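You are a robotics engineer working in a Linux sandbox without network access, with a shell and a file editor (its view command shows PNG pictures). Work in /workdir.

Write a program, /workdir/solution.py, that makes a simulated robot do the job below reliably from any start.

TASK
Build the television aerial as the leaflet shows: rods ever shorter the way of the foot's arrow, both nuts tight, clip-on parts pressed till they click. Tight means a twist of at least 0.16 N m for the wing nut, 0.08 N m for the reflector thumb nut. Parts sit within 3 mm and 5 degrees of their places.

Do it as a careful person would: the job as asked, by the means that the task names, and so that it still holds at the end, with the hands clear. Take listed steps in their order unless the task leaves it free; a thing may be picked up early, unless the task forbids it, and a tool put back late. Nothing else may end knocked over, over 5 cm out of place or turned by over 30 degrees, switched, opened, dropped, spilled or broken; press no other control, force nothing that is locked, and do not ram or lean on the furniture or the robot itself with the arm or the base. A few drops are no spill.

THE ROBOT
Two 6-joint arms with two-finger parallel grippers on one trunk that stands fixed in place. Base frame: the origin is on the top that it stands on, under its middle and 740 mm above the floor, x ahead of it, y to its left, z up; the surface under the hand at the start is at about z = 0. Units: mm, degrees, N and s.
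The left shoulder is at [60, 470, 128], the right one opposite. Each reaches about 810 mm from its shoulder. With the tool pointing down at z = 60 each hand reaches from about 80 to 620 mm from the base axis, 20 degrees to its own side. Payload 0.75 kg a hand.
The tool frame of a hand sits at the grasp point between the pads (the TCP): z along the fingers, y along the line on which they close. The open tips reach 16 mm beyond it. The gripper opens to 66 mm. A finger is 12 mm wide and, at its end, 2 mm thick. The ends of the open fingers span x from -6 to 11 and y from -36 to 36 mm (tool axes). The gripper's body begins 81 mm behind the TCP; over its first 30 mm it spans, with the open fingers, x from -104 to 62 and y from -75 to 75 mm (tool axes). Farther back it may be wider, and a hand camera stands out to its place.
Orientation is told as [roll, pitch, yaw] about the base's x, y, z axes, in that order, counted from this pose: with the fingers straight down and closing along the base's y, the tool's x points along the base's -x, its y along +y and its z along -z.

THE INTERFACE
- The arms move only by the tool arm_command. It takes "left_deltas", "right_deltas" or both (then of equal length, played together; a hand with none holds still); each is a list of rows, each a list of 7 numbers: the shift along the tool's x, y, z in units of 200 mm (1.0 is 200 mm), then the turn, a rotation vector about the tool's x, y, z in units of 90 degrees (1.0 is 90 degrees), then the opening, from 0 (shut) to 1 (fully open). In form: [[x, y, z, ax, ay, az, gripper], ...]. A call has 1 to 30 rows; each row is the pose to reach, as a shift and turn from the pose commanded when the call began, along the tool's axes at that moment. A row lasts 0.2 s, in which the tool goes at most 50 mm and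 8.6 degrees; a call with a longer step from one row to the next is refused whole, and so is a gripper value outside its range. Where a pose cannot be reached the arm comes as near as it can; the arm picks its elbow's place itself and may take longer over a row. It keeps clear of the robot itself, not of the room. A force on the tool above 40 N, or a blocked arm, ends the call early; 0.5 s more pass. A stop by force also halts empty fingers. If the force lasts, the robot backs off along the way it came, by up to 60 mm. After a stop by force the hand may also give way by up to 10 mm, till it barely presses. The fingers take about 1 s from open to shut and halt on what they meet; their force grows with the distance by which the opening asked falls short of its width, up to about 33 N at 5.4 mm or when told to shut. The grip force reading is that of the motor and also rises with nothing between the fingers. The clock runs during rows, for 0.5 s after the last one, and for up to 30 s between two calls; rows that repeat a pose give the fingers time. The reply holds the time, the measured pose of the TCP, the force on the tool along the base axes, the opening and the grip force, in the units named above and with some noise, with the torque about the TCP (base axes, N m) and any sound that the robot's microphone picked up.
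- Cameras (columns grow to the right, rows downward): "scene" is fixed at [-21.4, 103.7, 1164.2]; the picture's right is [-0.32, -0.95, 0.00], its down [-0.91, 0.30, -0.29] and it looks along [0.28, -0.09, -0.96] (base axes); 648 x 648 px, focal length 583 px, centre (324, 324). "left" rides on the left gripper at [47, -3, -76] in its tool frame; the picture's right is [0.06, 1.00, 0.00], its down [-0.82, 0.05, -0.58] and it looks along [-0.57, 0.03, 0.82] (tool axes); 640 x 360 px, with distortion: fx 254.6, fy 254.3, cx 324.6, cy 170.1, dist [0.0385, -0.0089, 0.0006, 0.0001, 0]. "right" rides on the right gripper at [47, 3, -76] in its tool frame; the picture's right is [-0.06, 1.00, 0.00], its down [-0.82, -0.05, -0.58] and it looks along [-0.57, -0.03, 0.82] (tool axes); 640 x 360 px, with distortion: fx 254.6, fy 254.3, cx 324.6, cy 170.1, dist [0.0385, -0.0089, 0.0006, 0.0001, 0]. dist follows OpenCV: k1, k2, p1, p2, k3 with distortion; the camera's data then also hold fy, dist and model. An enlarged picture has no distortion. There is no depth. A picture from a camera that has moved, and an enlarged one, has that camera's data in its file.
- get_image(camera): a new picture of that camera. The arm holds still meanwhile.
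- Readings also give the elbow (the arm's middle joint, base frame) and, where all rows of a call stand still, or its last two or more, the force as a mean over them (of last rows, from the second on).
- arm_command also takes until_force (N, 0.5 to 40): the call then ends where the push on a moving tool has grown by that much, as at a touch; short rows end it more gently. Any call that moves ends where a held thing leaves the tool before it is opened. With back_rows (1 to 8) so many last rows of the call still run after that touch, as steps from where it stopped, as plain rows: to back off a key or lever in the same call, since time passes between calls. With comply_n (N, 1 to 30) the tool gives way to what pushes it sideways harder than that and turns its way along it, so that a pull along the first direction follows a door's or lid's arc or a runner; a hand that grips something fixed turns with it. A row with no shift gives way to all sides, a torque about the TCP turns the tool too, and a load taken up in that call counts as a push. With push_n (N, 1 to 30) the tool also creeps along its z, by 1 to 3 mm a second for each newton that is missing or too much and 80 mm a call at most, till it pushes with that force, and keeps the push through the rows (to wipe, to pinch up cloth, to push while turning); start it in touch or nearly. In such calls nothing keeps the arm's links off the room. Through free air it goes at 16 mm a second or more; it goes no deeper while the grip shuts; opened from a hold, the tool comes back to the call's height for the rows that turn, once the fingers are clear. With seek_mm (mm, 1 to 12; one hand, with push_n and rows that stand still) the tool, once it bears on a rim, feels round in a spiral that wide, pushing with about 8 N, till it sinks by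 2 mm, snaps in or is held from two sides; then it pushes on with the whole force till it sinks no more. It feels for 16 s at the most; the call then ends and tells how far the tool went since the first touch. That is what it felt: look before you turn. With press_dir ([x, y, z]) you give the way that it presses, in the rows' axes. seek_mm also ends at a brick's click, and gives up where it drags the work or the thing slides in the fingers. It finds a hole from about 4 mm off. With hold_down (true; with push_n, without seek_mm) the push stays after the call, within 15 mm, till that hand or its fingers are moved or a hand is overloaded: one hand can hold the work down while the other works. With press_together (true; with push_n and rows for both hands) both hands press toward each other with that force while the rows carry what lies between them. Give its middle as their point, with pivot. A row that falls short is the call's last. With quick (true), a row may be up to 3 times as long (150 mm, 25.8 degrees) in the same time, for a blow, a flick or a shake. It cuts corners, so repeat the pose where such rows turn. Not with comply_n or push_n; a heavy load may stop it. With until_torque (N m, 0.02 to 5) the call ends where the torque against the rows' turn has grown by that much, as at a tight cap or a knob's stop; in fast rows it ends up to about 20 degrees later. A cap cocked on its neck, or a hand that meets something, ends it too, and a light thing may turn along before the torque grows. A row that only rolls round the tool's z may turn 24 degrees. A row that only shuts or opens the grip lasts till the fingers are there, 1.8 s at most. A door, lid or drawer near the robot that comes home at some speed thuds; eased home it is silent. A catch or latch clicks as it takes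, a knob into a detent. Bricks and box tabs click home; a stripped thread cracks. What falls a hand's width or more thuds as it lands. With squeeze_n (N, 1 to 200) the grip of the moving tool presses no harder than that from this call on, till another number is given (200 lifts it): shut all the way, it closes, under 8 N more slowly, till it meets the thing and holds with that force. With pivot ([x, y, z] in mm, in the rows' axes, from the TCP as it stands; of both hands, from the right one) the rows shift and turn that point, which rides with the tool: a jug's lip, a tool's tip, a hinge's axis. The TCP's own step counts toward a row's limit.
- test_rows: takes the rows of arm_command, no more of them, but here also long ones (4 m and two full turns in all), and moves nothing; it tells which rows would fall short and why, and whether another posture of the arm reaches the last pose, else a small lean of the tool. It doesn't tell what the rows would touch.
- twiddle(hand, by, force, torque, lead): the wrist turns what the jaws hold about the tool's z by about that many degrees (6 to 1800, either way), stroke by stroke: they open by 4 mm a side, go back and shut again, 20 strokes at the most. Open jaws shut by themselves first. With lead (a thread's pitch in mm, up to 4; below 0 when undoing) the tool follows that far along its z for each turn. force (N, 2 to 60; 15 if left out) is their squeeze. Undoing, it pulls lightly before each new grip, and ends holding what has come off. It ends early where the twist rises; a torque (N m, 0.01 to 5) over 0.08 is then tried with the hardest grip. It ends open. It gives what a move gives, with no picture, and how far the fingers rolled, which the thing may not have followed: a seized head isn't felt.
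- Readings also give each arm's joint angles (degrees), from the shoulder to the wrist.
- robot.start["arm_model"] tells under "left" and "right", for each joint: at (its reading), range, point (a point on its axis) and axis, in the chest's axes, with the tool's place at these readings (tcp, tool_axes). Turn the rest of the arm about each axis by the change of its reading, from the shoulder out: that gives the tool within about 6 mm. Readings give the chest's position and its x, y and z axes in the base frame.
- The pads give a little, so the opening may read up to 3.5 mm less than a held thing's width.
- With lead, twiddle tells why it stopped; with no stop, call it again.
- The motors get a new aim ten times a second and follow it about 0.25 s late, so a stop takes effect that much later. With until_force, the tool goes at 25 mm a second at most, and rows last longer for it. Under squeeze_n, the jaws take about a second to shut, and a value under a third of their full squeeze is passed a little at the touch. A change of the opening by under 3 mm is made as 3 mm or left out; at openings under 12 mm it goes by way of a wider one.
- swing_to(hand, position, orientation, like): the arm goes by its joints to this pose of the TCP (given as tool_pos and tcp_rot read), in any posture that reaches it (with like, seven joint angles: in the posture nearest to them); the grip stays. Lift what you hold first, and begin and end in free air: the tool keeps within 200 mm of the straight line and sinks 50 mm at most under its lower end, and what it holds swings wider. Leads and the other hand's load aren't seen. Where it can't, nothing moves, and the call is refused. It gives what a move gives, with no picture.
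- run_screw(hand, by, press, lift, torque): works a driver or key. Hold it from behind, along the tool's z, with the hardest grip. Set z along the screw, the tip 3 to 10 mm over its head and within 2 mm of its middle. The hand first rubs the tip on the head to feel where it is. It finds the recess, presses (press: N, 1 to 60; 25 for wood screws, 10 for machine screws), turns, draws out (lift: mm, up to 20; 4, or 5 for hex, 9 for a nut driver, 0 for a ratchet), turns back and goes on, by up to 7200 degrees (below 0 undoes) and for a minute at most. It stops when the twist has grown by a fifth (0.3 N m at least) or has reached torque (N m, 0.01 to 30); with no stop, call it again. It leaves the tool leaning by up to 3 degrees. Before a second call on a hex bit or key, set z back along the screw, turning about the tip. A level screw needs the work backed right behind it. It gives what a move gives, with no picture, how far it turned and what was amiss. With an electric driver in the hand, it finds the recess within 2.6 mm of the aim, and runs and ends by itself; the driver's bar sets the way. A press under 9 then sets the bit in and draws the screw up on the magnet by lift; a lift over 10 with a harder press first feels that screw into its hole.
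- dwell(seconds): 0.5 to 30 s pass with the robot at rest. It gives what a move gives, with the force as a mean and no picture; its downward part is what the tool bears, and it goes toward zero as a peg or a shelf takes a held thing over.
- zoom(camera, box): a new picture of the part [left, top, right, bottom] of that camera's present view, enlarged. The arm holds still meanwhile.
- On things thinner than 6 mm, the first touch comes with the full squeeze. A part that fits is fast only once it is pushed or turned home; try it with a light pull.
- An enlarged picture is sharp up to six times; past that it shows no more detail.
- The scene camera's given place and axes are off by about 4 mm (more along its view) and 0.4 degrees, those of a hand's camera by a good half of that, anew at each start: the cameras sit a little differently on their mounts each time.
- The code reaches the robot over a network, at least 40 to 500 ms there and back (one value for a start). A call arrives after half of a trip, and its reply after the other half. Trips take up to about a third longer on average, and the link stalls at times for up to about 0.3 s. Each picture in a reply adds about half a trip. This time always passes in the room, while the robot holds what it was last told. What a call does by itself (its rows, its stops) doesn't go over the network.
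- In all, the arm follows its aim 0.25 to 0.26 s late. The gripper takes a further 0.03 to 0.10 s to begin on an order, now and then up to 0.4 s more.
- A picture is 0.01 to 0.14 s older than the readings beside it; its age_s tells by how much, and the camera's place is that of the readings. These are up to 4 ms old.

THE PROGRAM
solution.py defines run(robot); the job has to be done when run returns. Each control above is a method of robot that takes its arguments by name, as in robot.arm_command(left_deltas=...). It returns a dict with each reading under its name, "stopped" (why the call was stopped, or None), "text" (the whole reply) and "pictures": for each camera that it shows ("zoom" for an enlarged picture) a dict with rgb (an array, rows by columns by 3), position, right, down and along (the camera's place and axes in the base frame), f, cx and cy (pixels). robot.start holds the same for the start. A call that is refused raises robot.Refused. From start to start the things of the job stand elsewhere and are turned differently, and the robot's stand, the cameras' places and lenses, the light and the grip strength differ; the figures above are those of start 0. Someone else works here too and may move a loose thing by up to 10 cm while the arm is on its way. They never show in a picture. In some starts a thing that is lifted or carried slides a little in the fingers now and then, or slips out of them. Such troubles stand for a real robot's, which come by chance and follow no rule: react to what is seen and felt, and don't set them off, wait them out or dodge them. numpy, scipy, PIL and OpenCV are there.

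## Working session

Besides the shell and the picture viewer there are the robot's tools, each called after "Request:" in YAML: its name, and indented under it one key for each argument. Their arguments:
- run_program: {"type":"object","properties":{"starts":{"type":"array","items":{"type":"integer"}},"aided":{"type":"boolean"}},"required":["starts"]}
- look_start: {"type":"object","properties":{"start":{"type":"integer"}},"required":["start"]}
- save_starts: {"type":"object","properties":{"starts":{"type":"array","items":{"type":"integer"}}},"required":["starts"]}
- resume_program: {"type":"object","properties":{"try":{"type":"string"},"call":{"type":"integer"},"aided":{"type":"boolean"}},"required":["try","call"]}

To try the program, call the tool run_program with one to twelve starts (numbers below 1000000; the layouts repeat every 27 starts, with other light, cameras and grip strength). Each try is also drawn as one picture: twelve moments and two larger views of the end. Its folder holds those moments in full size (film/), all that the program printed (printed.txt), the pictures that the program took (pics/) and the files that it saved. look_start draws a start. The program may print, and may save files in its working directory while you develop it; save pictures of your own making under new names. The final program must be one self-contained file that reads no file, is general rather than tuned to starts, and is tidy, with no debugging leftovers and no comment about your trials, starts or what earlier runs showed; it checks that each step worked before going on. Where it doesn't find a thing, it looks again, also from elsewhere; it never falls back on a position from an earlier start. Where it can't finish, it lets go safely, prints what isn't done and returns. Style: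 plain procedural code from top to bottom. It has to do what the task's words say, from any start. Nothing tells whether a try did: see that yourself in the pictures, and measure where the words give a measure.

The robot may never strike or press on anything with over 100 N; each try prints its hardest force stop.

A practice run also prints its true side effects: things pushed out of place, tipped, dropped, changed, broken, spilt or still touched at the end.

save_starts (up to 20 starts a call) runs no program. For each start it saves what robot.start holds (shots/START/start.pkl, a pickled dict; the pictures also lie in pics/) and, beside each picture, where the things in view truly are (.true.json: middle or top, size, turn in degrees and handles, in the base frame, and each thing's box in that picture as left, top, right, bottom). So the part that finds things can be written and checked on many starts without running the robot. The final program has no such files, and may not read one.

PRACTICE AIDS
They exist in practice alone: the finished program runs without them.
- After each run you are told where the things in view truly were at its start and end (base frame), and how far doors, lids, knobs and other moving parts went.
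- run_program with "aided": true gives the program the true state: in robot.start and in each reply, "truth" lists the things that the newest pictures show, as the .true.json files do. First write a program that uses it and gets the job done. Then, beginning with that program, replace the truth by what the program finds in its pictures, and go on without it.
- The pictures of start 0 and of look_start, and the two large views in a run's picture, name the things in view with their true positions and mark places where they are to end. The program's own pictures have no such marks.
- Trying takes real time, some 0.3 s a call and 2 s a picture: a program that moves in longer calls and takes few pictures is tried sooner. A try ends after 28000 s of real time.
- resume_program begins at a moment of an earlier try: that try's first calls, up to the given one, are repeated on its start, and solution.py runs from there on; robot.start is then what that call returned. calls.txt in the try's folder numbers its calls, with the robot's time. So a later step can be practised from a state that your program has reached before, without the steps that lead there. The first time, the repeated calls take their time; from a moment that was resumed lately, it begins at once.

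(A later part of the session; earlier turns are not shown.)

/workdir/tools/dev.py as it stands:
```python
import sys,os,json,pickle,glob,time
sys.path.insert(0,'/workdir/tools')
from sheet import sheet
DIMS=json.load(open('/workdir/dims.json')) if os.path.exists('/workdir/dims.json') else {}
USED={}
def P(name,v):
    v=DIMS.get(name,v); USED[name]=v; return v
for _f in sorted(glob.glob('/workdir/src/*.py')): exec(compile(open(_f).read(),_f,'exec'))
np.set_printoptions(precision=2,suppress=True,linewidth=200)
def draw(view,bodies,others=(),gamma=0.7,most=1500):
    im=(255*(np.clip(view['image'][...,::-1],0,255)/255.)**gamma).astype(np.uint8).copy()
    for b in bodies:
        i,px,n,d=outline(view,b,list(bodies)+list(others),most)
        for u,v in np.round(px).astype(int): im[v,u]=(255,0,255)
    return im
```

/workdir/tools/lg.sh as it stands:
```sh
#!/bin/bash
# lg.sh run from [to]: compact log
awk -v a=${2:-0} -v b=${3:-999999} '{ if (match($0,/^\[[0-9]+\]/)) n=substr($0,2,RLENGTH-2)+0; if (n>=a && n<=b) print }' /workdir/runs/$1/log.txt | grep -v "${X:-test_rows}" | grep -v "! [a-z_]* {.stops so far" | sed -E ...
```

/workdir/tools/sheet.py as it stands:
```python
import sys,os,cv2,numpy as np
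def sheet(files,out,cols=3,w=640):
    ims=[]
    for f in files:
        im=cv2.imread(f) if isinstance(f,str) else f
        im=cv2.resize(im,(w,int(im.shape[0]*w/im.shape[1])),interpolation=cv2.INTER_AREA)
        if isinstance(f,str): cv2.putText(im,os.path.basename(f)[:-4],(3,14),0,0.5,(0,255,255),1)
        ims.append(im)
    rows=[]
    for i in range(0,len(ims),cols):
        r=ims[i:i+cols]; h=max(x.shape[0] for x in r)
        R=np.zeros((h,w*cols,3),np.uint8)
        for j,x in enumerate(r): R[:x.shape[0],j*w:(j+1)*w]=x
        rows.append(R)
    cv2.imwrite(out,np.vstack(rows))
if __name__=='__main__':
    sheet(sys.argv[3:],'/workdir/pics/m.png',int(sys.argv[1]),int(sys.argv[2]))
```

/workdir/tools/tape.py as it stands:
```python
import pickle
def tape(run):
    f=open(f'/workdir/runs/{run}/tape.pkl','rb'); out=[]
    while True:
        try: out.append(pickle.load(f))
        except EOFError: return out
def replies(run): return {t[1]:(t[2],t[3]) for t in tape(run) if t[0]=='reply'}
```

```bash
cd /workdir; cat src/75_survey.py; cat exp/scramble.py exp/gen.py exp/x2.py
```

```text
# ---------------------------------------------------------------- the survey: what lies where, and how the arms truly stand

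REJECTED = []   # (name, place) of what looked like a part from afar, but was none


def likely_spots(levels, name, colour, known):
    """The spots where the part may be, the likeliest first, each with the view that shows it."""
    spots, chosen = [], []
    for view, level in levels:
        spots += [(*seed, view) for seed in seeds(dict(level, free=free_pixels(level, known)), name, colour, 4)]
    for _, spot, view in sorted(spots, key=lambda s: -s[0]):
        if (sum(np.linalg.norm(spot - other) < 20 for _, other in chosen) < 2
                and not any(name == other and np.linalg.norm((spot - place)[:2]) < 25 for other, place in REJECTED)):
            chosen.append((view, spot))
    return chosen


def look_for(views, names):
    """Searches the views for the parts; those found go into the world. A view tells the "area" that it shows."""
    levels = [(view, level_view(view, *view["area"], 1.0 if view["camera"] is SCENE else 0.7))
              for view in views if "area" in view]
    for name in names:
        known = [body for other, body in WORLD.items() if other != name]
        looks = [LOOKS[name]] + [STANDING_MAST] * (name == "mast")
        spots = [likely_spots(levels, name, look[0], known) for look in looks]
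        for (first, last), (look, chosen) in itertools.product(((0, 2), (2, 4), (4, 8)), zip(looks, spots)):
            body = recognise(views, name, look, chosen[first:last], known)
            if (body and body["shown"] > 0.45 and body["score"] > max(0.86, WORLD.get(name, {}).get("score", 0))
                    and middle(body)[0] > BENCH[0, 0] - 60):
                WORLD[name] = body
                if body["score"] > 1.05:
                    break
    if "foot" in names and "foot" in WORLD:
        T = WORLD["foot"]["T"]
        WORLD["foot"]["T"] = pose([*T[:2, 3], 8], frame(T[:3, 3], T[:3, 1], EZ)[:3, :3])


def missing():
    return [name for name in LOOKS if name not in WORLD]


def register(view, degrees):
    """Finds the pose of a hand's camera, which may be off by so many degrees, from the known things."""
    camera, bodies, results = view["camera"], standing(), []
    start = camera["T"]
    for roll in range(-degrees, degrees + 1, 2):
        camera["T"] = start @ pose(R=rot(EZ, roll))
        outlines = [outline(view, body, bodies, 60) for body in bodies]
        pixels, normals = (np.vstack([o[k] for o in outlines]) for k in (1, 2))
        if len(pixels) < 30:
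            continue
        right, down = np.degrees(best_shift(view, pixels, normals, (0.03 + 0.024 * degrees) * view["f"]) / (1.15 * view["f"]))
        camera["T"] = camera["T"] @ pose(R=rot(EY, -right) @ rot(EX, down))
        ties = [tie(None, camera, 1.5 * degrees, degrees / 2, start)]
        information, _ = fit([view], bodies, [camera], ties, rounds=(14, 10, 6, 3), most=80)
        share = sum(b["matched"] * b["seen"] for b in bodies) / (30 + sum(b["seen"] for b in bodies))
        results.append((share, camera["T"], np.linalg.inv(information) + np.diag([1.5] * 3 + [np.radians(0.3)] * 3) ** 2))
    share, camera["T"], camera["doubt"] = max(results, key=lambda result: result[0], default=(0, start, None))
    return share > 0.45


def expected(camera):
    """Where a hand's camera stands, going by the arm's joints."""
    arm = ARM[camera["hand"]]
    return modelled_pose(camera["hand"], camera["q"], arm["model"]) @ arm["mount"]


def mount_from(view):
    """Where the camera sits on its hand, going by the fingertips in its view."""
    arm, camera = ARM[view["camera"]["hand"]], view["camera"]
    tool = {"T": camera["T"] @ inv(arm["mount"])}
    tips = finger_bodies(tool["T"], arm["width"], FINGERTIPS)
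    ties = [tie(None, tool, 3, 0.3)] + [tie(tool, tip, (0.01, 0.05, 0.01), 0.01) for tip in tips]
    fit([dict(view, blind=())], tips, [tool] + tips, ties, rounds=(22, 12, 6, 3))
    return inv(tool["T"]) @ camera["T"]


def fit_model(hand):
    """Fits the arm's errors to the camera poses that have been measured."""
    arm = ARM[hand]
    qs = np.array([camera["q"] for camera in arm["samples"]])
    seen = np.array([inv(camera["T"]) for camera in arm["samples"]])
    slack = np.diag([0.7] * 3 + [np.radians(0.12)] * 3) ** 2
    weights = np.array([np.linalg.inv(np.linalg.cholesky(camera["doubt"] + slack)) for camera in arm["samples"]])

    def misfit(scaled):
        errors = seen @ modelled_pose(hand, qs, scaled * MODEL_SPREAD) @ arm["mount"]
        errors = np.hstack([errors[:, :3, 3], Rotation.from_matrix(errors[:, :3, :3]).as_rotvec()])
        return np.r_[np.einsum("nij,nj->ni", weights, errors).ravel(), scaled]

    arm["model"] = least_squares(misfit, arm["model"] / MODEL_SPREAD, loss="soft_l1", f_scale=2.0).x * MODEL_SPREAD
    update_pose(hand)


def adjust_all(views):
    """Fits all cameras and all things to all the views at once, and the arms to the cameras."""
    cameras = list({id(view["camera"]): view["camera"] for view in views if view["camera"] is not SCENE}.values())
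    bodies = standing()
    for camera in cameras:
        if gap(camera["T"], expected(camera))[0] > 4:
            camera["T"] = expected(camera)
    ties = [tie(None, camera, 2, 0.5, expected(camera)) for camera in cameras] + [tie(None, SCENE, 5, 0.5)]
    for name, body in WORLD.items():
        flat = {"board": (0.01, 0.01), "tray": (3, 1), "leaflet": (5, 1), "foot": (3, 1)}.get(name)
        ties.append(tie(None, body, (flat[0], flat[0], 0.02), (0.02, 0.02, flat[1])) if flat else rest_tie(body))
    information, _ = fit(views, bodies, cameras + [SCENE] + bodies, ties, rounds=(7, 3), most=150)
    doubts = np.linalg.inv(information)
    for i, camera in enumerate(cameras):
        camera["doubt"] = doubts[6 * i:6 * i + 6, 6 * i:6 * i + 6]
    for hand in {camera["hand"] for camera in cameras}:
        fit_model(hand)


def complete(views):
    """Brings all views into agreement, drops what they do not bear out and looks for what is missing."""
    for _ in range(2):
        adjust_all(views)
        for name in LOOKS:
            if name in WORLD and WORLD[name]["matched"] < 0.62:
                del WORLD[name]
        if missing():
            look_for(views, missing())
    adjust_all(views)


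def arrow_shows(views, T):
    """How much brighter than its plate the foot is where it has its arrow, if it lies at T."""
    points, ratios = apply(T, np.array([(x, y, 13.0) for y in (0, 18) for x in (56, 65, 74, 83, 89)])), []
    for view in views:
        local = apply(inv(view["camera"]["T"]), points)
        pixels = np.int32(project(view, local))
        seen = np.all((pixels > 0) & (pixels < view["size"]), 1)
        seen &= in_sight(view["camera"]["T"][:3, 3], points, standing() + blind(view))
        bright = np.zeros(len(points))
        bright[seen] = view["image"][pixels[seen, 1], pixels[seen, 0]].mean(1) + 12
        ratios += [on / beside for on, beside in bright.reshape(2, -1).T if on and beside]
    return np.median(ratios or [1])


def heed_arrow(views):
    """Makes sure which way round the foot lies."""
    foot = WORLD["foot"]
    foot["T"] = max(foot["T"], foot["T"] @ pose(R=rot(EZ, 180)), key=lambda T: arrow_shows(views, T))
    if arrow_shows(views, foot["T"]) < 1.25:
        raise Trouble("the foot's arrow is not to be seen")


def learn_from(view):
    """Uses a hand's wide view to know the arm better. Tells whether it was of use."""
    camera = view["camera"]
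    arm = ARM[camera["hand"]]
    if not (len(arm["samples"]) > 1 and register(view, 2) or register(view, 4 if len(arm["samples"]) > 2 else 8)):
        return False
    arm["samples"].append(camera)
    fit_model(camera["hand"])
    return True


def scan_aims(hand):
    """Spots spread over the hand's half of the bench, first those with most known things round them."""
    board, s = WORLD["board"]["T"][:3, 3], -SIDE[hand]
    aims = [np.array([x, y, 10.0]) for x, y in ((board[0] + 25, board[1] + 70 * s), (board[0] + 50, board[1] + 300 * s),
                                                (board[0] + 40, board[1] + 430 * s), (190, 300 * s), (200, 60 * s))]
    return sorted(aims, key=lambda aim: -min(3, sum(np.linalg.norm(middle(b) - aim) < 170 for b in standing("board"))))


def survey():
    """Finds the things on the bench and calibrates both arms."""
    picture = RIG["robot"].start["pictures"]["scene"]
    SCENE.update(picture=picture, T=camera_pose(picture))
    for hand in HANDS:
        rest(hand)
    views = [scene_view()]
    find_fixtures(views[0])
    look_for(views, missing())
    for hand in HANDS:
        mounts = []
        for aim in scan_aims(hand):
            if go_and_look(hand, aim):
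                camera = hand_camera(hand)
                wide, close = hand_view(camera), dict(hand_view(camera, aim, 260), area=(aim - 230, aim + 230))
                mounts.append(mount_from(close))
                ARM[hand]["mount"] = mounts[np.argmin([sum(gap(a, b)[0] for b in mounts) for a in mounts])]
                wide["blind"] = close["blind"] = blind_spots(camera)
                if learn_from(wide):
                    views += [wide, close]
        rest(hand)
        if len(ARM[hand]["samples"]) < 3:
            raise Trouble(f"the {hand} camera does not see enough of the bench")
    complete(views)
    if "foot" not in WORLD:
        raise Trouble("the foot is not to be found")
    heed_arrow(views)
    WORLD["foot"]["group"] = "aerial"


# ================= scrambling rounds (development only)
TRUE_NAMES = {"aerial boom": "boom", "boom clamp": "clamp", "reflector grid": "reflector", "balun board": "balun", "aerial mast": "mast", "wing nut": "wing nut",
              "reflector thumb nut": "thumb nut", "dipole loop": "dipole", "grey dipole lid": "lid", "red dust cap": "cap", **{f"{c} aerial rod": c for c in RODS}}
def check_truth(label):
    for h in HANDS: rest(h)
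    r = RIG["robot"].get_image(camera="scene"); truth = r.get("truth", []); truth = truth.get("things", truth) if isinstance(truth, dict) else truth
    seen = {TRUE_NAMES[t["name"]]: t for t in truth if t["name"] in TRUE_NAMES and "centre" in t}
    off = np.median([middle(WORLD[k]) - t["centre"] for k, t in seen.items() if k in WORLD], 0)
    log("TRUTH", label, {k: (t["centre"], t["yaw"], t["tilt"]) for k, t in seen.items()})
    for k in STEPS:
        if k not in WORLD: log("WRONG", label, k, "missing", seen.get(k, {}).get("centre"))
        elif k in seen:
            d, tilt = middle(WORLD[k]) - off - seen[k]["centre"], np.degrees(np.arccos(WORLD[k]["T"][2, 2]))
            if np.linalg.norm(d) > 8 or abs(tilt - seen[k]["tilt"]) > 25: log("WRONG", label, k, "off", d, "tilt", round(tilt), seen[k]["tilt"], seen[k]["centre"], round(WORLD[k].get("score", 0), 2))
def drop_stop(hand, dice):
    arm, name = ARM[hand], ARM[hand]["held"]
    hold, obstacles = dict(arm["hold"], T=inv(arm["grip"])), standing() + fixtures()
    wild = dice.random() < DEV.get("wild", 0.12) and name not in ("reflector", "boom")
    for i in range(900):
        rests = LOOKS[name][2]
        T = rough_pose(name, dice, arm["taken"]["T"][:3, :3] if i > 600 else rests[dice.integers(len(rests))][0] if wild else None, 35 if i < 300 else 80)
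        tip = rot(np.r_[dice.normal(size=2), 0], dice.uniform(0, 30)) if SHAPES[name]["radius"] < 50 and i % 2 else np.eye(3)
        tool = pose(T[:3, 3], tip) @ pose(-T[:3, 3]) @ T @ hold["T"]
        if tool[2, 2] > -0.2 or abs(tool[2, 1]) > .5 or joint_room(joints_for(hand, tool)) < 3 or not acceptable(name, T): continue
        T = settled(name, T)
        if not acceptable(name, T): continue
        m = apply(T, SHAPES[name]["centre"]); U = pose(m, tip) @ pose(-m) @ T; p = apply(U, SHAPES[name]["probes"]); U[2, 3] += (support_height(p) - p[:, 2]).max()
        for rise in (2, 6, 11):
            stop = stop_at(name, shifted(U, rise * EZ), hold, obstacles)
            if stop and allowed(stop): return stop, T
    return place_to_leave(hand), None
def toss(name, tries):
    if tries: take_stock()
    for _ in range(6):
        locate(name)
        blocking = in_the_way(name, ())
        if not blocking: break
        put_aside(blocking[0], (name,))
    leg = plan(name, True)
    if leg is None: raise Trouble(f"there is no way to take the {name}")
    SHUNNED[name] += [leg["index"] - leg["index"] % len(LEANS) + (leg["index"] + k) % len(LEANS) for k in (-1, 0, 1)]
    pick_up(name, leg["from"]); SHUNNED[name].clear()
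    hand = leg["from"]["hold"]["hand"]; stop, T = drop_stop(hand, DEV["dice"])
    put_down(hand, stop)
    if T is not None: WORLD[name]["T"] = T
    log("TOSSED", name, middle(WORLD[name]), WORLD[name]["T"][2, :3])
    if T is None or DEV["dice"].random() < .5: locate(name)
def run(robot):
    robot = Proxy(robot); connect(robot); DEV["most"] = 99
    dice = DEV["dice"] = np.random.default_rng(int(abs(np.sum(robot.start["pictures"]["scene"]["position"]) * 1000)) + DEV.get("seed", 0))
    mounts = {h: ARM[h]["mount"] for h in HANDS}
    for lap in range(DEV.get("laps", 4)):
        log("LAP", lap)
        for h in HANDS:
            if lap: attempt("rest", rest, h)
            ARM[h].update(model=np.zeros(len(MODEL_SPREAD)), samples=[], trim=np.eye(4), mount=mounts[h]); update_pose(h)
        REJECTED.clear(); POOR_EYES.clear(); LIGHT.clear()
        if not any(attempt("survey", prepare) for _ in range(2)): break
        checkpoint(f"lap{lap}"); check_truth(f"lap{lap}")
        for name in STEPS:
            on_rest = name in WORLD and name in (*RODS, "dipole", "reflector") and WORLD[name]["T"][2, 2] > .95 and (lowest(WORLD[name]) > 6)
            if on_rest and dice.random() < (.72 if name != "reflector" else .5) or name == "boom" and dice.random() < .4: continue
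            for tries in range(3):
                if attempt(name, toss, name, tries): break
                empty_hands()
            else: log("STUCK", lap, name); print("STUCK", lap, name)
    log("cpu", round(time.process_time())); print("calls", DEV["n"], "cpu", round(time.process_time()))


# ================= random layouts like the given ones (development only)
POOL = pickle.load(open('/workdir/exp/pool.pkl', 'rb'))
def settled(name, T):
    from scipy.optimize import minimize
    P = SHAPES[name]['probes']; c = SHAPES[name]['centre'] if name != 'reflector' else np.array([-25, 0, 25.])
    def at(x):
        R = cv2.Rodrigues(np.radians([x[0], x[1], 0.]))[0] @ T[:3, :3]; U = pose(apply(T, c) - R @ c, R); p = apply(U, P); U[2, 3] += (support_height(p) - p[:, 2]).max(); return U
    r = minimize(lambda x: apply(at(x), c)[2], [0, 0], method='Nelder-Mead', options=dict(initial_simplex=[[0, 0], [2, 0], [0, 2]], xatol=.2, fatol=.02))
    return at(r.x if r.fun < apply(at([0, 0]), c)[2] - .1 else [0, 0])
def rough_pose(name, dice, R=None, spread=35):
    B, c = WORLD['board']['T'], SHAPES[name]['centre']
    pool = POOL[name] if name not in RODS else [T for k in RODS for T in POOL[k] if T[2, 2] < .95] + POOL[name][:4]
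    T = B @ pool[dice.integers(len(pool))]; m = apply(T, c) + np.r_[dice.normal(size=2) * spread, 0]
    long = name in ('boom', 'reflector', 'dipole')
    R0 = T[:3, :3] if R is None else R
    if R is None: R0 = min((rot(EZ, a) @ r for r in [r for r, _ in LOOKS[name][2]] + [UPRIGHT, ON_SIDE, ON_SIDE.T, ON_END, ON_END.T] for a in range(0, 360, 10)), key=lambda r: -np.trace(r.T @ R0))
    R1 = rot(EZ, dice.normal() * 20 + 180 * dice.integers(2) if long and R is None else dice.uniform(0, 360)) @ R0
    U = pose(m - R1 @ c, R1); p = apply(U, SHAPES[name]['probes']); U[2, 3] += (support_height(p) - p[:, 2]).max()
    return U
def acceptable(name, T):
    b = body_at(T, SHAPES[name]); m = middle(b); small = SHAPES[name]['radius'] < 50
    return (20 < m[0] < 545 and min(np.linalg.norm((m - SHOULDER[h])[:2]) for h in HANDS) > (138 if small else 160)
            and clearance([b], robot_stands(), 18) >= (18 if small else 8) and clearance([b], standing(name, 'board', 'tray'), 10) >= (3 if name == 'mast' else 9)
            and clearance([body_at(shifted(T, EZ), SHAPES[name])], [WORLD['board']], 1) > 0
            and not (np.abs(apply(inv(WORLD['tray']['T']), apply(T, SHAPES[name]['probes']))[:, :2]) < (70, 170)).all(1).any())
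DEV["laps"] = 3
```

```bash
cd /workdir; ls runs/057_start302 | head -5; ls runs/057_start302/o08[4-6]*.jpg runs/057_start302/o108*.jpg; ls runs/057_start302/*.pkl; grep -n "WRONG\|FAILED\|STUCK\|LAP" runs/057_start30[12]/log.txt | cut -c1-220; cat tools/replay.py | head -80
```

```text
calls.txt
ck_fail1.pkl
ck_fail2.pkl
ck_fail3.pkl
ck_fail4.pkl
runs/057_start302/o0850.jpg
runs/057_start302/o1088.jpg
runs/057_start302/ck_fail1.pkl
runs/057_start302/ck_fail2.pkl
runs/057_start302/ck_fail3.pkl
runs/057_start302/ck_fail4.pkl
runs/057_start302/ck_fail5.pkl
runs/057_start302/ck_lap0.pkl
runs/057_start302/ck_lap1.pkl
runs/057_start302/ck_lap2.pkl
runs/057_start302/ck_survey.pkl
runs/057_start302/tape.pkl
runs/057_start301/log.txt:1:[0] LAP 0
runs/057_start301/log.txt:190:[330] LAP 1
runs/057_start301/log.txt:337:[608] FAILED cap there is no way to take the cap
runs/057_start301/log.txt:347:[625] FAILED cap there is no way to take the cap
runs/057_start301/log.txt:357:[641] FAILED cap there is no way to take the cap
runs/057_start301/log.txt:359:[641] STUCK 1 cap
runs/057_start301/log.txt:397:[696] LAP 2
runs/057_start302/log.txt:1:[0] LAP 0
runs/057_start302/log.txt:152:[264] FAILED dipole the left arm has not arrived
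runs/057_start302/log.txt:169:[296] FAILED dipole the left arm was stopped: stopped in row 8 (left hand): the held thing left the tool; the commanded pose is now the measured one
runs/057_start302/log.txt:366:[587] LAP 1
runs/057_start302/log.txt:374:[692] WRONG lap1 wing nut off [128.81 361.94  29.69] tilt 110 84 [212.0, -524.0, 7.0] 1.03
runs/057_start302/log.txt:472:[1129] FAILED reflector the left arm was stopped: stopped in row 10 (left hand): the held thing left the tool; the commanded pose is now the measured one
runs/057_start302/log.txt:644:[1428] LAP 2
runs/057_start302/log.txt:674:[1557] FAILED mast the fingers do not get to the mast
runs/057_start302/log.txt:698:[1593] FAILED mast the fingers do not get to the mast
from dev import *
def load_ck(path):
    d = pickle.load(open(path, "rb"))
    WORLD.clear(); WORLD.update({k: dict(v, shape=SHAPES[k]) for k, v in d["world"].items()})
    for h in HANDS: ARM[h].clear(); ARM[h].update(d["arm"][h])
    SCENE.update(d["scene"]); LIGHT.update(d["light"]); REJECTED[:] = d["rejected"]; FITTED[:] = d["fitted"]
def load_pic(f):
    j=json.load(open(f[:-4]+'.json')); j['rgb']=cv2.imread(f)[...,::-1]; return j
COL={'mast':(0,255,255),'foot':(0,255,0),'boom':(255,0,255)}
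def big(view,box,k,bodies=None,gamma=0.55):
    x0,y0,x1,y1=box
    im=(255*(np.clip(view['image'][y0:y1,x0:x1,::-1],0,255)/255.)**gamma).astype(np.uint8)
    im=cv2.resize(im,None,fx=k,fy=k,interpolation=cv2.INTER_CUBIC)
    for n,b in WORLD.items():
        if bodies is not None and n not in bodies or not shows(view,b): continue
        for u,v in outline(view,b,list(WORLD.values()),3000)[1]:
            cv2.circle(im,(int((u-x0+.5)*k),int((v-y0+.5)*k)),1,COL.get(n,(0,0,255)),-1)
    return im

def pic_of(run,call):
    """the picture taken by this call"""
    zs=[int(l.split()[0]) for l in open(f'/workdir/runs/{run}/calls.txt') if l.split()[-1] in('zoom','get_image')]
    fs=sorted((f for f in glob.glob(f'/workdir/runs/{run}/pics/*.png') if not os.path.basename(f).startswith('000_')),key=lambda f:int(os.path.basename(f).split('_')[0]))
    assert len(zs)==len(fs),(len(zs),len(fs))
    return load_pic(fs[zs.index(call)])

from tape import tape, replies
def load_state(d):
    WORLD.clear(); WORLD.update({k: dict(v, shape=SHAPES[k]) for k, v in d["world"].items()})
    for h in HANDS: ARM[h].clear(); ARM[h].update(d["arm"][h])
    SCENE.update(d["scene"]); LIGHT.update(d["light"]); REJECTED[:] = d["rejected"]; FITTED[:] = d["fitted"]; POOR_EYES[:] = d["poor"]; SHUNNED.update(d["shunned"])
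def at_enter(run,n,fn):
    t=[t for t in tape(run) if t[0]=='enter' and t[1]<=n and t[2]==fn][-1]; load_state(t[4]); return t[3]
def at_observe(run,n,k=0):
    ts=[t for t in tape(run) if t[0]=='observe' and t[1]==n]; t=ts[k]; load_state(t[5]); cams={}; views=[]
    for call,c in t[2]:
        cam=cams.setdefault(c['hand'],dict(c)); views.append(dict(make_view(pic_of(run,call),cam),blind=blind_spots(cam)))
    return views,t[3],t[4]
import dev
def no_guard(): dev.guard_allows=lambda *a: True
```

```bash
cd /workdir; cat exp/harness.py; cat src/60_look.py
```

```text
# ================= development harness (not part of the final program)
import pickle, time, traceback, os, json, sys, functools
np.set_printoptions(precision=2, suppress=True, linewidth=200)
DEV = {"n": 0, "pic": 0}
LOG = open("log.txt", "w", buffering=1)
def log(*a): print(f"[{DEV['n']}]", *a, file=LOG)
TAPE = open("tape.pkl", "wb")
def keep(x): pickle.dump(x, TAPE); TAPE.flush()
def state():
    return dict(n=DEV["n"], world={k: {a: b for a, b in v.items() if a != "shape"} for k, v in WORLD.items()}, arm=ARM, scene={"T": SCENE["T"]},
                light=LIGHT, rejected=REJECTED, fitted=FITTED, heard=RIG['heard'], poor=POOR_EYES, shunned=SHUNNED)
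_zoom, _make_view = zoom, make_view
def zoom(camera, box): r = _zoom(camera, box); r["call"] = DEV["n"]; return r
def make_view(picture, camera): return dict(_make_view(picture, camera), call=picture.get("call"))
class Proxy:
    def __init__(s, robot): s.r = robot; s.start = robot.start; s.Refused = robot.Refused
    def __getattr__(s, name):
        def call(**k):
            DEV["n"] += 1
            try: r = getattr(s.r, name)(**k)
            except s.Refused as x: keep(("reply", DEV["n"], name, None)); log("   ! refused", name, str(x)[:150]); raise
            keep(("reply", DEV["n"], name, {a: b for a, b in r.items() if a not in ("pictures", "text")}))
            if name not in ("zoom", "get_image"):
                extra = {a: b for a, b in r.items() if not a.startswith(("left_", "right_", "chest", "left joints", "right joints", "every")) and a not in ("text", "pictures", "clock", "truth") and b}
                if extra: log("   !", name, str(extra)[:90 if name == "test_rows" else 600])
                DEV["text"] = r["text"]
            return r
        return call
def checkpoint(label):
    pickle.dump(dict(state(), scene=SCENE), open(f"ck_{label}.pkl".replace(" ", "_"), "wb"))
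    log("checkpoint", label)
def restore(path, robot):
    d = pickle.load(open(path, "rb")); RIG["robot"] = robot
    WORLD.clear(); WORLD.update({k: dict(v, shape=SHAPES[k]) for k, v in d["world"].items()})
    for h in HANDS: ARM[h].clear(); ARM[h].update({"among": None, "hold": None, **d["arm"][h]})
    SCENE.update(d["scene"]); LIGHT.update(d["light"]); REJECTED[:] = d["rejected"]; FITTED[:] = d["fitted"]; DEV["n"] = d["n"]; RIG["heard"] = d.get("heard", ""); POOR_EYES[:] = d.get("poor", [])
def drawn(view, bodies):
    im = (255 * (np.clip(view["image"][..., ::-1], 0, 255) / 255.) ** 0.7).astype(np.uint8).copy()
    for b in bodies:
        if shows(view, b):
            for u, v in np.round(outline(view, b, list(WORLD.values()), 1200)[1]).astype(int): im[v, u] = (255, 0, 255)
    return im
def brief(v):
    if isinstance(v, np.ndarray) and v.shape == (4, 4): return f"T{v[:3,3].round(1)}"
    if isinstance(v, dict) and "last" in v: return f"leg({brief(v['from'])} -> {brief(v['to'])} last {v['last']})"
    if isinstance(v, dict) and "opening" in v:
        T = v["T"] @ v["hold"]["T"]
        return f"{v['hold']['hand']} w{v['hold']['width']}/{v['opening']:.0f} at {v['T'][:3,3].round()} lean {np.degrees(np.arccos(-T[2,2])):.0f} up {v['T'][2,2]:.1f} out {v['out'][2]:.0f} q{joint_room(joints_for(v['hold']['hand'], T)):.0f}"
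    if isinstance(v, dict): return "{..}"
    if isinstance(v, (list, tuple)) and len(v) and isinstance(v[0], (dict, np.ndarray)): return f"[{len(v)}]"
    return str(np.round(v, 2) if isinstance(v, (float, np.ndarray)) else v)
def traced(name):
    f = globals()[name]
    def g(*a, **k):
        if name == "search" and not in_doubt(a[0]): return
        if name in ("inspect", "search", "plan", "take_stock", "reach_part", "do_step"): keep(("enter", DEV["n"], name, a, state()))
        log(">", name, *map(brief, [in_doubt(a[0])] if name == "search" else a), *(f"{x}={brief(y)}" for x, y in k.items()))
        try: r = f(*a, **k)
        except Trouble as e: log("<", name, "TROUBLE", e); raise
        if r is not None: log("<", name, brief(r))
        return r
    globals()[name] = g
_observe = observe
def observe(views, loose=None, search=0.0):
    for b in WORLD.values(): b["seen"] = 0
    old = {k: b["T"] for k, b in WORLD.items()}; tools = {h: ARM[h]["T"] for h in HANDS}; grips = {h: ARM[h].get("grip") for h in HANDS}
    keep(("observe", DEV["n"], [(v.get("call"), {a: v["camera"][a] for a in ("T", "hand", "q")}) for v in views], loose, search, state()))
    DEV["tried"] = []; weakest = _observe(views, loose, search)
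    hands = sorted({v["camera"]["hand"] for v in views})
    log("  observe", f"Q{weakest:.2f}", "/".join(DEV["tried"]) if len(DEV["tried"]) > 1 else "", " ".join(f"{h} d{ARM[h]['T'][:3,3]-tools[h][:3,3]}/{gap(tools[h],ARM[h]['T'])[1]:.1f}" for h in hands),
        " ".join(f"{k}:{b['support']:.2f}x{b['seen']}" for k, b in WORLD.items() if b["seen"] and (k == loose or k in FITTED and len(hands) == 2 or any(k == ARM[h]["held"] for h in hands))),
        f"moved {middle(WORLD[loose])-apply(old[loose],SHAPES[loose]['centre'])}/{gap(old[loose],WORLD[loose]['T'])[1]:.1f}" if loose else "")
    for h in hands:
        if ARM[h]["held"]:
            n = ARM[h]["held"]; e = ARM[h]["grip"] @ ARM[h]["hold"]["T"]
            log("     grip", apply(e, PAD) - PAD, np.degrees(rotvec(e)), "width", ARM[h]["width"])
    ims = [cv2.resize(drawn(v, WORLD.values()), (640, 358)) for v in views][:4]
    ims += [ims[0] * 0] * (len(ims) % 2)
    cv2.imwrite(f"o{DEV['n']:04d}.jpg", np.vstack([np.hstack(ims[i:i + 2]) for i in range(0, len(ims), 2)]))
    return weakest
_supports = supports
def supports(*a): r = _supports(*a); DEV["tried"].append(f"{100 * min(r):.0f}"); return r
_settle = settle
def settle(hand, T, within, free=True):
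    n = DEV["n"]; r = _settle(hand, T, within, free)
    if DEV["n"] > n: log("  settle", DEV["n"] - n, "calls, miss", r, f"{gap(T, ARM[hand]['T'])[1]:.1f} bias", ARM[hand]["bias"], "F", ARM[hand]["force"])
    return r
_recognise = recognise
def recognise(views, name, *a, **k):
    r = _recognise(views, name, *a, **k)
    if r and k.get("also"): log("  recognise", name, {x: round(float(r[x]), 2) for x in ("score", "support", "colour", "shown")}, "off", np.round(gap(r["T"], k["also"][0]), 1))
    return r
_offset = offset
def offset(name, turn):
    r = _offset(name, turn); log("  offset", name, r[:3, 3], np.degrees(rotvec(r))); return r
def finish():
    checkpoint("end")
    log("cpu", round(time.process_time())); print("calls", DEV["n"], "cpu", round(time.process_time()))
for _n in "inspect search plan pick_up put_down put_aside take_stock let_go lower_into_place press turn_nut reach_part do_step explored_route found_on_aerial".split(): traced(_n)
_travel_to_any = travel_to_any
def travel_to_any(hand, poses):
    r = _travel_to_any(hand, poses)
    if not r: log("  NOWHERE", sys._getframe(1).f_code.co_name, hand)
    return r
_measure_seat = measure_seat
def measure_seat(name, astray):
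    r = _measure_seat(name, astray); log("  SEAT", name, astray, r[:3, 3], np.degrees(rotvec(r)), f"{WORLD[name]['support']:.2f}"); return r
_follow_aerial = follow_aerial
def follow_aerial(view):
    T = WORLD["foot"]["T"]; _follow_aerial(view); log("  AERIAL moved", np.round(gap(T, WORLD["foot"]["T"]), 1), f"{WORLD['foot']['matched']:.2f}")
_play = play
def play(hand, commands, **options):
    _play(hand, commands, **options)
    who = sys._getframe(1).f_code.co_name; a = ARM[hand]
    if who == "press": log("    press F", a["force"], "z", pad_point(hand).round(1), "w", a["width"])
    if who == "swivel" and a["opening"] == 0: DEV.setdefault("tw", []).append(f"{-a['torque'] @ a['T'][:3, 2]:.2f}"); DEV["w"] = a["width"]
    if who == "swivel" and a["opening"] > 0 and len(DEV.get("tw", [])) > 17: log("    twist", *DEV.pop("tw"), "pad", pad_point(hand).round(1), DEV["w"])
_let_go = let_go
def let_go(hand, opening):
    if DEV.get("tw"): log("    twist", *DEV.pop("tw"), "pad", pad_point(hand).round(1))
    _let_go(hand, opening)
def attempt(what, step, *arguments):
    try:
        step(*arguments)
    except Exception as trouble:
        log("FAILED", what, trouble); print(f"[{DEV['n']}] {what}: {trouble}")
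        if not isinstance(trouble, Trouble): traceback.print_exc(limit=-2); traceback.print_exc(file=LOG)
        DEV["fails"] = DEV.get("fails", 0) + 1; checkpoint(f"fail{DEV['fails']}")
        if DEV["fails"] > DEV.get("most", 9): raise KeyboardInterrupt
        return False
    if step in (do_step, prepare) and not (what == 'survey' and len(FITTED) > 1): checkpoint(what); DEV.setdefault("done", []).append(what)
    if what == DEV.get("last"): raise KeyboardInterrupt
    return True
_run = run
def run(robot):
    global connect, prepare, do_step
    if os.path.exists("/workdir/resume.txt"):
        connect = lambda robot: restore(open("/workdir/resume.txt").read().strip(), robot)
        prepare = lambda: empty_hands()
        step = do_step
        do_step = lambda name, tries: None if name in FITTED and not (name in NUTS and name == FITTED[-1] and (tries or DEV.get("retighten"))) else step(name, tries)
    try: _run(Proxy(robot))
    except KeyboardInterrupt: print("given up after", FITTED[-1])
    finish()


# ---------------------------------------------------------------- taking pictures

SCENE = {}   # the fixed camera
POOR_EYES = []   # places from which a hand's camera has not made things out
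BENCH = np.array([(x, y, z) for x in (10, 620) for y in (-700, 600) for z in (0, 60)], float)


def zoom(camera, box):
    return RIG["robot"].zoom(camera=camera, box=[round(float(edge), 1) for edge in box])["pictures"]["zoom"]


def scene_view():
    """The fixed camera's view of the bench, pieced together from enlarged pictures."""
    whole, scale, side = SCENE["picture"], 3, 216
    centre = np.array([whole["cx"], whole["cy"]])
    pixels = project({"f": whole["f"], "centre": centre}, apply(inv(SCENE["T"]), BENCH))
    low, high = np.clip(pixels.min(0), 0, 640).astype(int), np.clip(pixels.max(0) + 1, 8, 648).astype(int)
    hull, size = cv2.convexHull(pixels.astype(np.float32)), np.maximum(high - low, 8) * scale
    image = np.zeros((size[1], size[0], 3), np.uint8)
    for corner in itertools.product(*(np.minimum(range(a, max(b, a + 1), side), 648 - side) for a, b in zip(low, high))):
        square = np.float32(corner + side * np.array([(0, 0), (1, 0), (1, 1), (0, 1)]))
        if cv2.intersectConvexConvex(hull, square)[0] > 0:
            tile = zoom("scene", [*corner, *square[2]])
            gain = whole["f"] * scale / tile["f"]
            shift = (centre - low) * scale - 0.5 - gain * (np.array([tile["cx"], tile["cy"]]) - 0.5)
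            cv2.warpAffine(tile["rgb"], np.c_[gain * np.eye(2), np.round(shift, 2)], tuple(size.tolist()), image,
                           cv2.INTER_NEAREST, cv2.BORDER_TRANSPARENT)
    cx, cy = (centre - low) * scale
    view = make_view({"rgb": image, "f": whole["f"] * scale, "cx": cx, "cy": cy}, SCENE)
    return dict(view, area=(BENCH.min(0), BENCH.max(0)), blind=arm_bodies("left") + arm_bodies("right") + robot_stands())


def hand_camera(hand):
    arm = ARM[hand]
    return {"T": arm["T"] @ arm["mount"], "hand": hand, "q": arm["q"]}


def hand_view(camera, aim=None, size=None):
    """A hand camera's view of so many mm round the aim, or all that it sees."""
    box = [0, 0, 640, 360]
    if aim is not None:
        local = apply(inv(camera["T"]), aim)
        flat = local[:2] / max(local[2], 1)
        pixel = np.array([324.6, 170.1]) + 254.5 * flat * (1 + 0.035 * min(flat @ flat, 2))
        half = np.clip(0.5 * size * 254.5 / max(local[2], 1), 30, 180) * np.array([16 / 9, 1])
        pixel = np.clip(pixel, half, np.array([640, 360]) - half)
        box = [*(pixel - half), *(pixel + half)]
    return dict(make_view(zoom(camera["hand"], box), camera), blind=blind_spots(camera))


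def blind_spots(camera):
    """What of the robot may hide things from a hand's camera; its own fingers go with the camera."""
    arm = ARM[camera["hand"]]
    fingers = finger_bodies(inv(arm["mount"]), arm["width"], FINGERS_SEEN)
    other = arm_bodies(OTHER[camera["hand"]])
    return ([dict(body, rides=True, halo=1.0) for body in fingers]
            + [dict(body, halo=2.0) for body in other] + robot_stands())


def letdowns(eyes):
    """How often the view from about each of these places has been of no use."""
    return sum((np.linalg.norm(eyes - eye, axis=-1) < 55 for eye in POOR_EYES), np.zeros(eyes.shape[:-1]))


def viewpoints(hand, aim, distances, elevations, points=()):
    """The reachable tool poses from which the hand's camera sees the aim, and as many of the points as can be."""
    arm, poses = ARM[hand], []
    rays = [inv(arm["mount"] @ pose(R=rot(EX, pitch))) for pitch in ((8, 21) if len(points) else (8,))]
    for distance, elevation, azimuth, ray in itertools.product(distances, elevations, range(0, 360, 20), rays):
        back = rot(EZ, azimuth) @ rot(EY, -elevation) @ EX
        T = frame(aim + distance * back, rot(EZ, azimuth) @ EY, -back)
        poses.append(T @ joint_turn(2, np.arange(0, 360, 30)) @ ray)
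    poses = np.concatenate(poses)
    qs = joints_for(hand, poses)
    poses, qs = poses[joint_room(qs) > 3], qs[joint_room(qs) > 3]
    cost = np.abs(qs - arm["q"]) @ [1, 1, 1, 0.5, 0.5, 0.2] + 8 * np.maximum(15 - joint_room(qs), 0) + 1.5 * np.abs(qs[:, 3])
    cost += 250 * letdowns((poses @ arm["mount"])[:, :3, 3])
    if len(points):
        screens = [body for body in standing() + fixtures() if np.linalg.norm(middle(body) - aim) < 120 + body["shape"]["radius"]]
        shares = np.array([seen_share(hand, T, FULL_WIDTH, points, screens) for T in poses])
        good = shares > 0.55 * shares.max(initial=0)
        poses, cost = poses[good], (cost - 700 * shares)[good]
    return poses[np.argsort(cost)]


def seen_share(hand, T, width, points, screens):
    """Which share of the points the hand's camera would see with the tool at T."""
    camera = T @ ARM[hand]["mount"]
    local = apply(inv(camera), points)
    inside = np.all(np.abs(local[:, :2]) < local[:, 2:] * [1.05, 0.6], 1)
    return np.mean(inside & in_sight(camera[:3, 3], points, finger_bodies(T, width - 3, FINGERS_SEEN) + screens))


def in_sight(eye, points, bodies):
    free = np.ones(len(points), bool)
    for body in bodies:
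        free &= ~hidden(points, eye, body, -0.3)
    return free


def go_and_look(hand, aim, distances=(270,), elevations=(70, 55), points=(), margin=30):
    """Takes the hand to where its camera sees the aim from above. Tells whether there is such a place."""
    obstacles, mount = standing() + fixtures(), ARM[hand]["mount"]
    return travel_to_any(hand, (T for T in viewpoints(hand, aim, distances, elevations, points)
                                if T[2, 3] > 15 + 4 * margin and hand_fits(hand, T, FULL_WIDTH, obstacles, margin)
                                and in_sight((T @ mount)[:3, 3], np.array([aim + 30 * EZ]), fixtures()).all()))
```

```bash
cd /workdir; python tools/sheet.py 1 1280 runs/057_start302/o0850.jpg runs/057_start302/o1088.jpg; W=200 tools/lg.sh 057_start302 690 1100 | grep -v "settle\|grip\|TOSSED" | grep -A3 "wing" | head -90
```

```text
[692] TRUTH lap1 {'boom': ([185.0, -93.0, 20.0], -71.0, 0), 'reflector': ([360.0, 325.0, 58.0], -90.0, 0), 'balun': ([531.0, 231.0, 19.0], 166.0, 16), 'mast': ([156.0, 215.0, 15.0], 175.0, 87), 'wing 
[692] WRONG lap1 wing nut off [128.81 361.94 29.69] tilt 110 84 [212.0, -524.0, 7.0] 1.03
[692] > inspect mast
[697] observe Q0.74 left d[-0.14 -0.12 0.08]/0.4 mast:0.74x1402 moved [ 0.29 -0.59 -0.69]/1.4
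[697] recognise mast {'score': 0.93, 'support': 0.61, 'colour': 0.64, 'shown': 1.0} off [ 2.2 171.5]
--
[750] > inspect wing nut
[756] observe Q0.19 1/7/1/19 right d[-0.81 -0.26 0.72]/0.2 wing nut:0.19x574 moved [12.39 4.53 0.94]/7.6
[756] recognise wing nut {'score': 0.57, 'support': 0.14, 'colour': 0.76, 'shown': 1.0} off [10.7 55.3]
[756] observe Q0.19 19/19/18/16 right d[ 0.14 -0.03 0.18]/0.0 wing nut:0.19x478 moved [ 0.2 -0.57 -0.53]/8.1
[756] < inspect False
[756] > search ['wing nut']
[773] NOWHERE go_and_look right
[781] NOWHERE go_and_look right
[790] NOWHERE go_and_look left
[845] > inspect wing nut
[850] observe Q0.54 48/44/47/54 right d[-0.29 -0.22 0.77]/0.2 wing nut:0.54x248 moved [-1.99 3.2 -0.75]/13.4
[850] recognise wing nut {'score': 1.03, 'support': 0.63, 'colour': 0.77, 'shown': 1.0} off [ 4.6 16.2]
[850] observe Q0.54 48/54/47/49 right d[ 0. 0.04 -0. ]/0.0 wing nut:0.54x262 moved [-0.08 -0.57 -0.03]/1.3
[850] < inspect False
[850] > search ['wing nut']
[868] NOWHERE go_and_look right
[876] NOWHERE go_and_look right
[884] NOWHERE go_and_look left
[939] > inspect wing nut
[944] observe Q0.33 10/17/7/33 right d[-1.26 -0.53 -2.2 ]/0.3 wing nut:0.33x504 moved [ 9.34 -12.2 17.36]/24.7
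[944] recognise wing nut {'score': 0.64, 'support': 0.21, 'colour': 0.75, 'shown': 1.0} off [23.7 67.1]
[944] observe Q0.24 23/21/23/24 right d[ 0.4 -0.16 0.45]/0.1 wing nut:0.24x608 moved [ 7.81 12.7 0.19]/6.5
[944] < inspect False
[944] > search ['wing nut']
[962] NOWHERE go_and_look right
[970] NOWHERE go_and_look right
[978] NOWHERE go_and_look left
[993] > inspect wing nut
[997] observe Q0.40 29/33/9/40 right d[-2.21 -0.91 -1.5 ]/1.0 wing nut:0.40x352 moved [5.06 2.63 4.97]/18.4
[997] recognise wing nut {'score': 0.66, 'support': 0.26, 'colour': 0.83, 'shown': 1.0} off [12.6 18.2]
[997] observe Q0.44 43/39/44/35 right d[0.06 0.24 0.16]/0.1 wing nut:0.44x426 moved [-0.04 0.6 0.17]/1.8
[997] < inspect False
[997] > search ['wing nut']
[1013] NOWHERE go_and_look right
[1021] NOWHERE go_and_look right
[1029] NOWHERE go_and_look left
[1084] > inspect wing nut
[1088] observe Q0.51 46/51/50/50 right d[-0.11 2.35 1.56]/0.7 wing nut:0.51x508 moved [-0.21 0.93 -0.01]/19.6
[1088] recognise wing nut {'score': 1.07, 'support': 0.88, 'colour': 0.66, 'shown': 1.0} off [ 8.3 53.6]
[1088] observe Q0.79 right d[ 0. -0.01 -0.06]/0.0 wing nut:0.79x598 moved [0.44 0.76 1.85]/0.2
[1088] < inspect True
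[1089] > plan wing nut True
[1092] < plan leg(right w14/26 at [ 211. -537. 8.] lean 11 up 0.1 out 40 q18 -> right w14/26 at [103. -19. 7.] lean 2 up 0.0 out 40 q29 last False)
[1092] > pick_up wing nut right w14/26 at [ 211. -537. 8.] lean 11 up 0.1 out 40 q18
[1096] observe Q0.89 right d[0.13 1.27 0.9 ]/0.9 wing nut:0.89x554 moved [ 0.25 -0.15 -1.03]/0.6
```

View /workdir/pics/m.png

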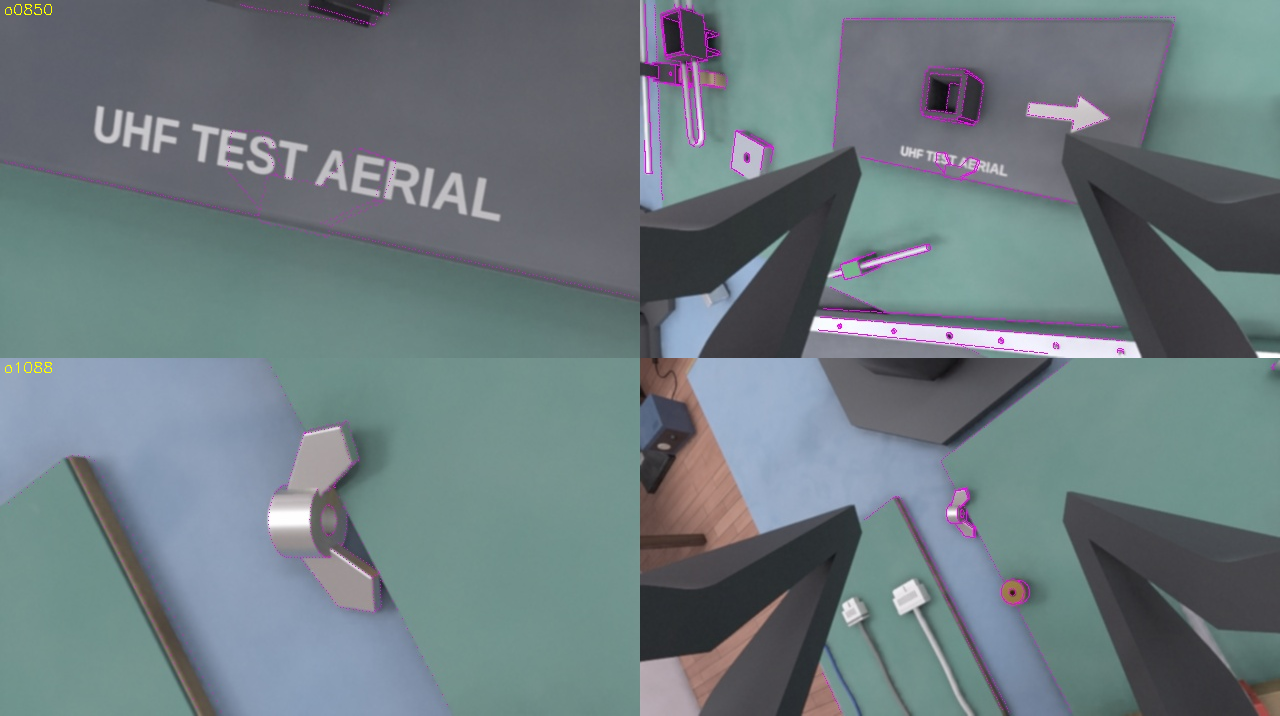

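```bash
cd /workdir; cat tools/tape.py; cat tools/dev.py | head -30; sed -n 1,40p tools/resurvey.py; awk '$1>=756 && $1<=845' runs/057_start302/calls.txt | grep -n zoom | head -40
```

```text
import pickle
def tape(run):
    f=open(f'/workdir/runs/{run}/tape.pkl','rb'); out=[]
    while True:
        try: out.append(pickle.load(f))
        except EOFError: return out
def replies(run): return {t[1]:(t[2],t[3]) for t in tape(run) if t[0]=='reply'}
import sys,os,json,pickle,glob,time
sys.path.insert(0,'/workdir/tools')
from sheet import sheet
DIMS=json.load(open('/workdir/dims.json')) if os.path.exists('/workdir/dims.json') else {}
USED={}
def P(name,v):
    v=DIMS.get(name,v); USED[name]=v; return v
for _f in sorted(glob.glob('/workdir/src/*.py')): exec(compile(open(_f).read(),_f,'exec'))
np.set_printoptions(precision=2,suppress=True,linewidth=200)
def draw(view,bodies,others=(),gamma=0.7,most=1500):
    im=(255*(np.clip(view['image'][...,::-1],0,255)/255.)**gamma).astype(np.uint8).copy()
    for b in bodies:
        i,px,n,d=outline(view,b,list(bodies)+list(others),most)
        for u,v in np.round(px).astype(int): im[v,u]=(255,0,255)
    return im
"""resurvey.py RUN...: replays the survey on the recorded pictures"""
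import os; os.environ["OMP_NUM_THREADS"]="1"
import sys; sys.path.insert(0,'/workdir/tools')
from replay import *
import dev
class Tape:
    Refused=KeyError
    def __init__(s,run):
        s.run=run; s.r=replies(run); s.n=0
        first=s.r[min(k for k in s.r if s.r[k][1] and 'left_tool_pos' in s.r[k][1])][1]
        s.start=dict(first,pictures={c:load_pic(f'/workdir/runs/{run}/pics/000_{c}.png') for c in('scene','left','right')})
        zs=[int(l.split()[0]) for l in open(f'/workdir/runs/{run}/calls.txt') if l.split()[-1] in('zoom','get_image')]
        fs=sorted((f for f in glob.glob(f'/workdir/runs/{run}/pics/*.png') if not os.path.basename(f).startswith('000_')),key=lambda f:int(os.path.basename(f).split('_')[0]))
        s.pics=dict(zip(zs,fs))
    def to_picture(s):
        while s.r[s.n+1][0]!='zoom':
            s.n+=1
            if s.r[s.n][1] and 'left_tool_pos' in s.r[s.n][1]: take_readings(s.r[s.n][1])
    def zoom(s,camera,box):
        s.to_picture(); s.n+=1; return {'pictures':{'zoom':dict(load_pic(s.pics[s.n]),call=s.n)}}
_make_view=dev.make_view
dev.make_view=lambda p,c: dict(_make_view(p,c),call=p.get('call'))
KEPT={}
_complete=dev.complete
def complete_(views,*a): KEPT['views']=views; return _complete(views,*a)
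dev.complete=complete_
def resurvey(run):
    t=Tape(run); WORLD.clear(); LIGHT.clear(); REJECTED.clear(); FITTED[:]=['foot']
    connect(t)
    ck=pickle.load(open(f'/workdir/runs/{run}/ck_survey.pkl','rb'))
    for h in HANDS:
        p=t.start['pictures'][h]
    nominal={h:NOMINAL[h] for h in HANDS}
    for h in HANDS: ARM[h]['mount']=NOMINAL[h].copy()
    dev.rest=lambda hand: None
    def look(hand,aim,*a,**k):
        n=t.n
        while t.r[n+1][0]!='zoom': n+=1
        moved=[k for k in range(t.n+1,n+1) if t.r[k][0]=='arm_command']
        if not moved: return False
6:761 1711.3 s zoom
7:762 1712.0 s zoom
8:763 1712.7 s zoom
9:764 1713.5 s zoom
10:765 1714.1 s zoom
11:766 1714.9 s zoom
12:767 1715.5 s zoom
13:768 1716.3 s zoom
17:772 1725.4 s zoom
21:776 1735.2 s zoom
25:780 1744.5 s zoom
30:785 1758.3 s zoom
34:789 1764.8 s zoom
38:793 1775.2 s zoom
42:797 1781.9 s zoom
46:801 1789.1 s zoom
49:804 1796.5 s zoom
53:808 1803.0 s zoom
56:811 1810.0 s zoom
60:815 1817.0 s zoom
64:819 1823.6 s zoom
68:823 1834.9 s zoom
71:826 1841.0 s zoom
74:829 1848.6 s zoom
77:832 1853.8 s zoom
80:835 1859.8 s zoom
83:838 1868.2 s zoom
86:841 1875.6 s zoom
89:844 1881.8 s zoom
```

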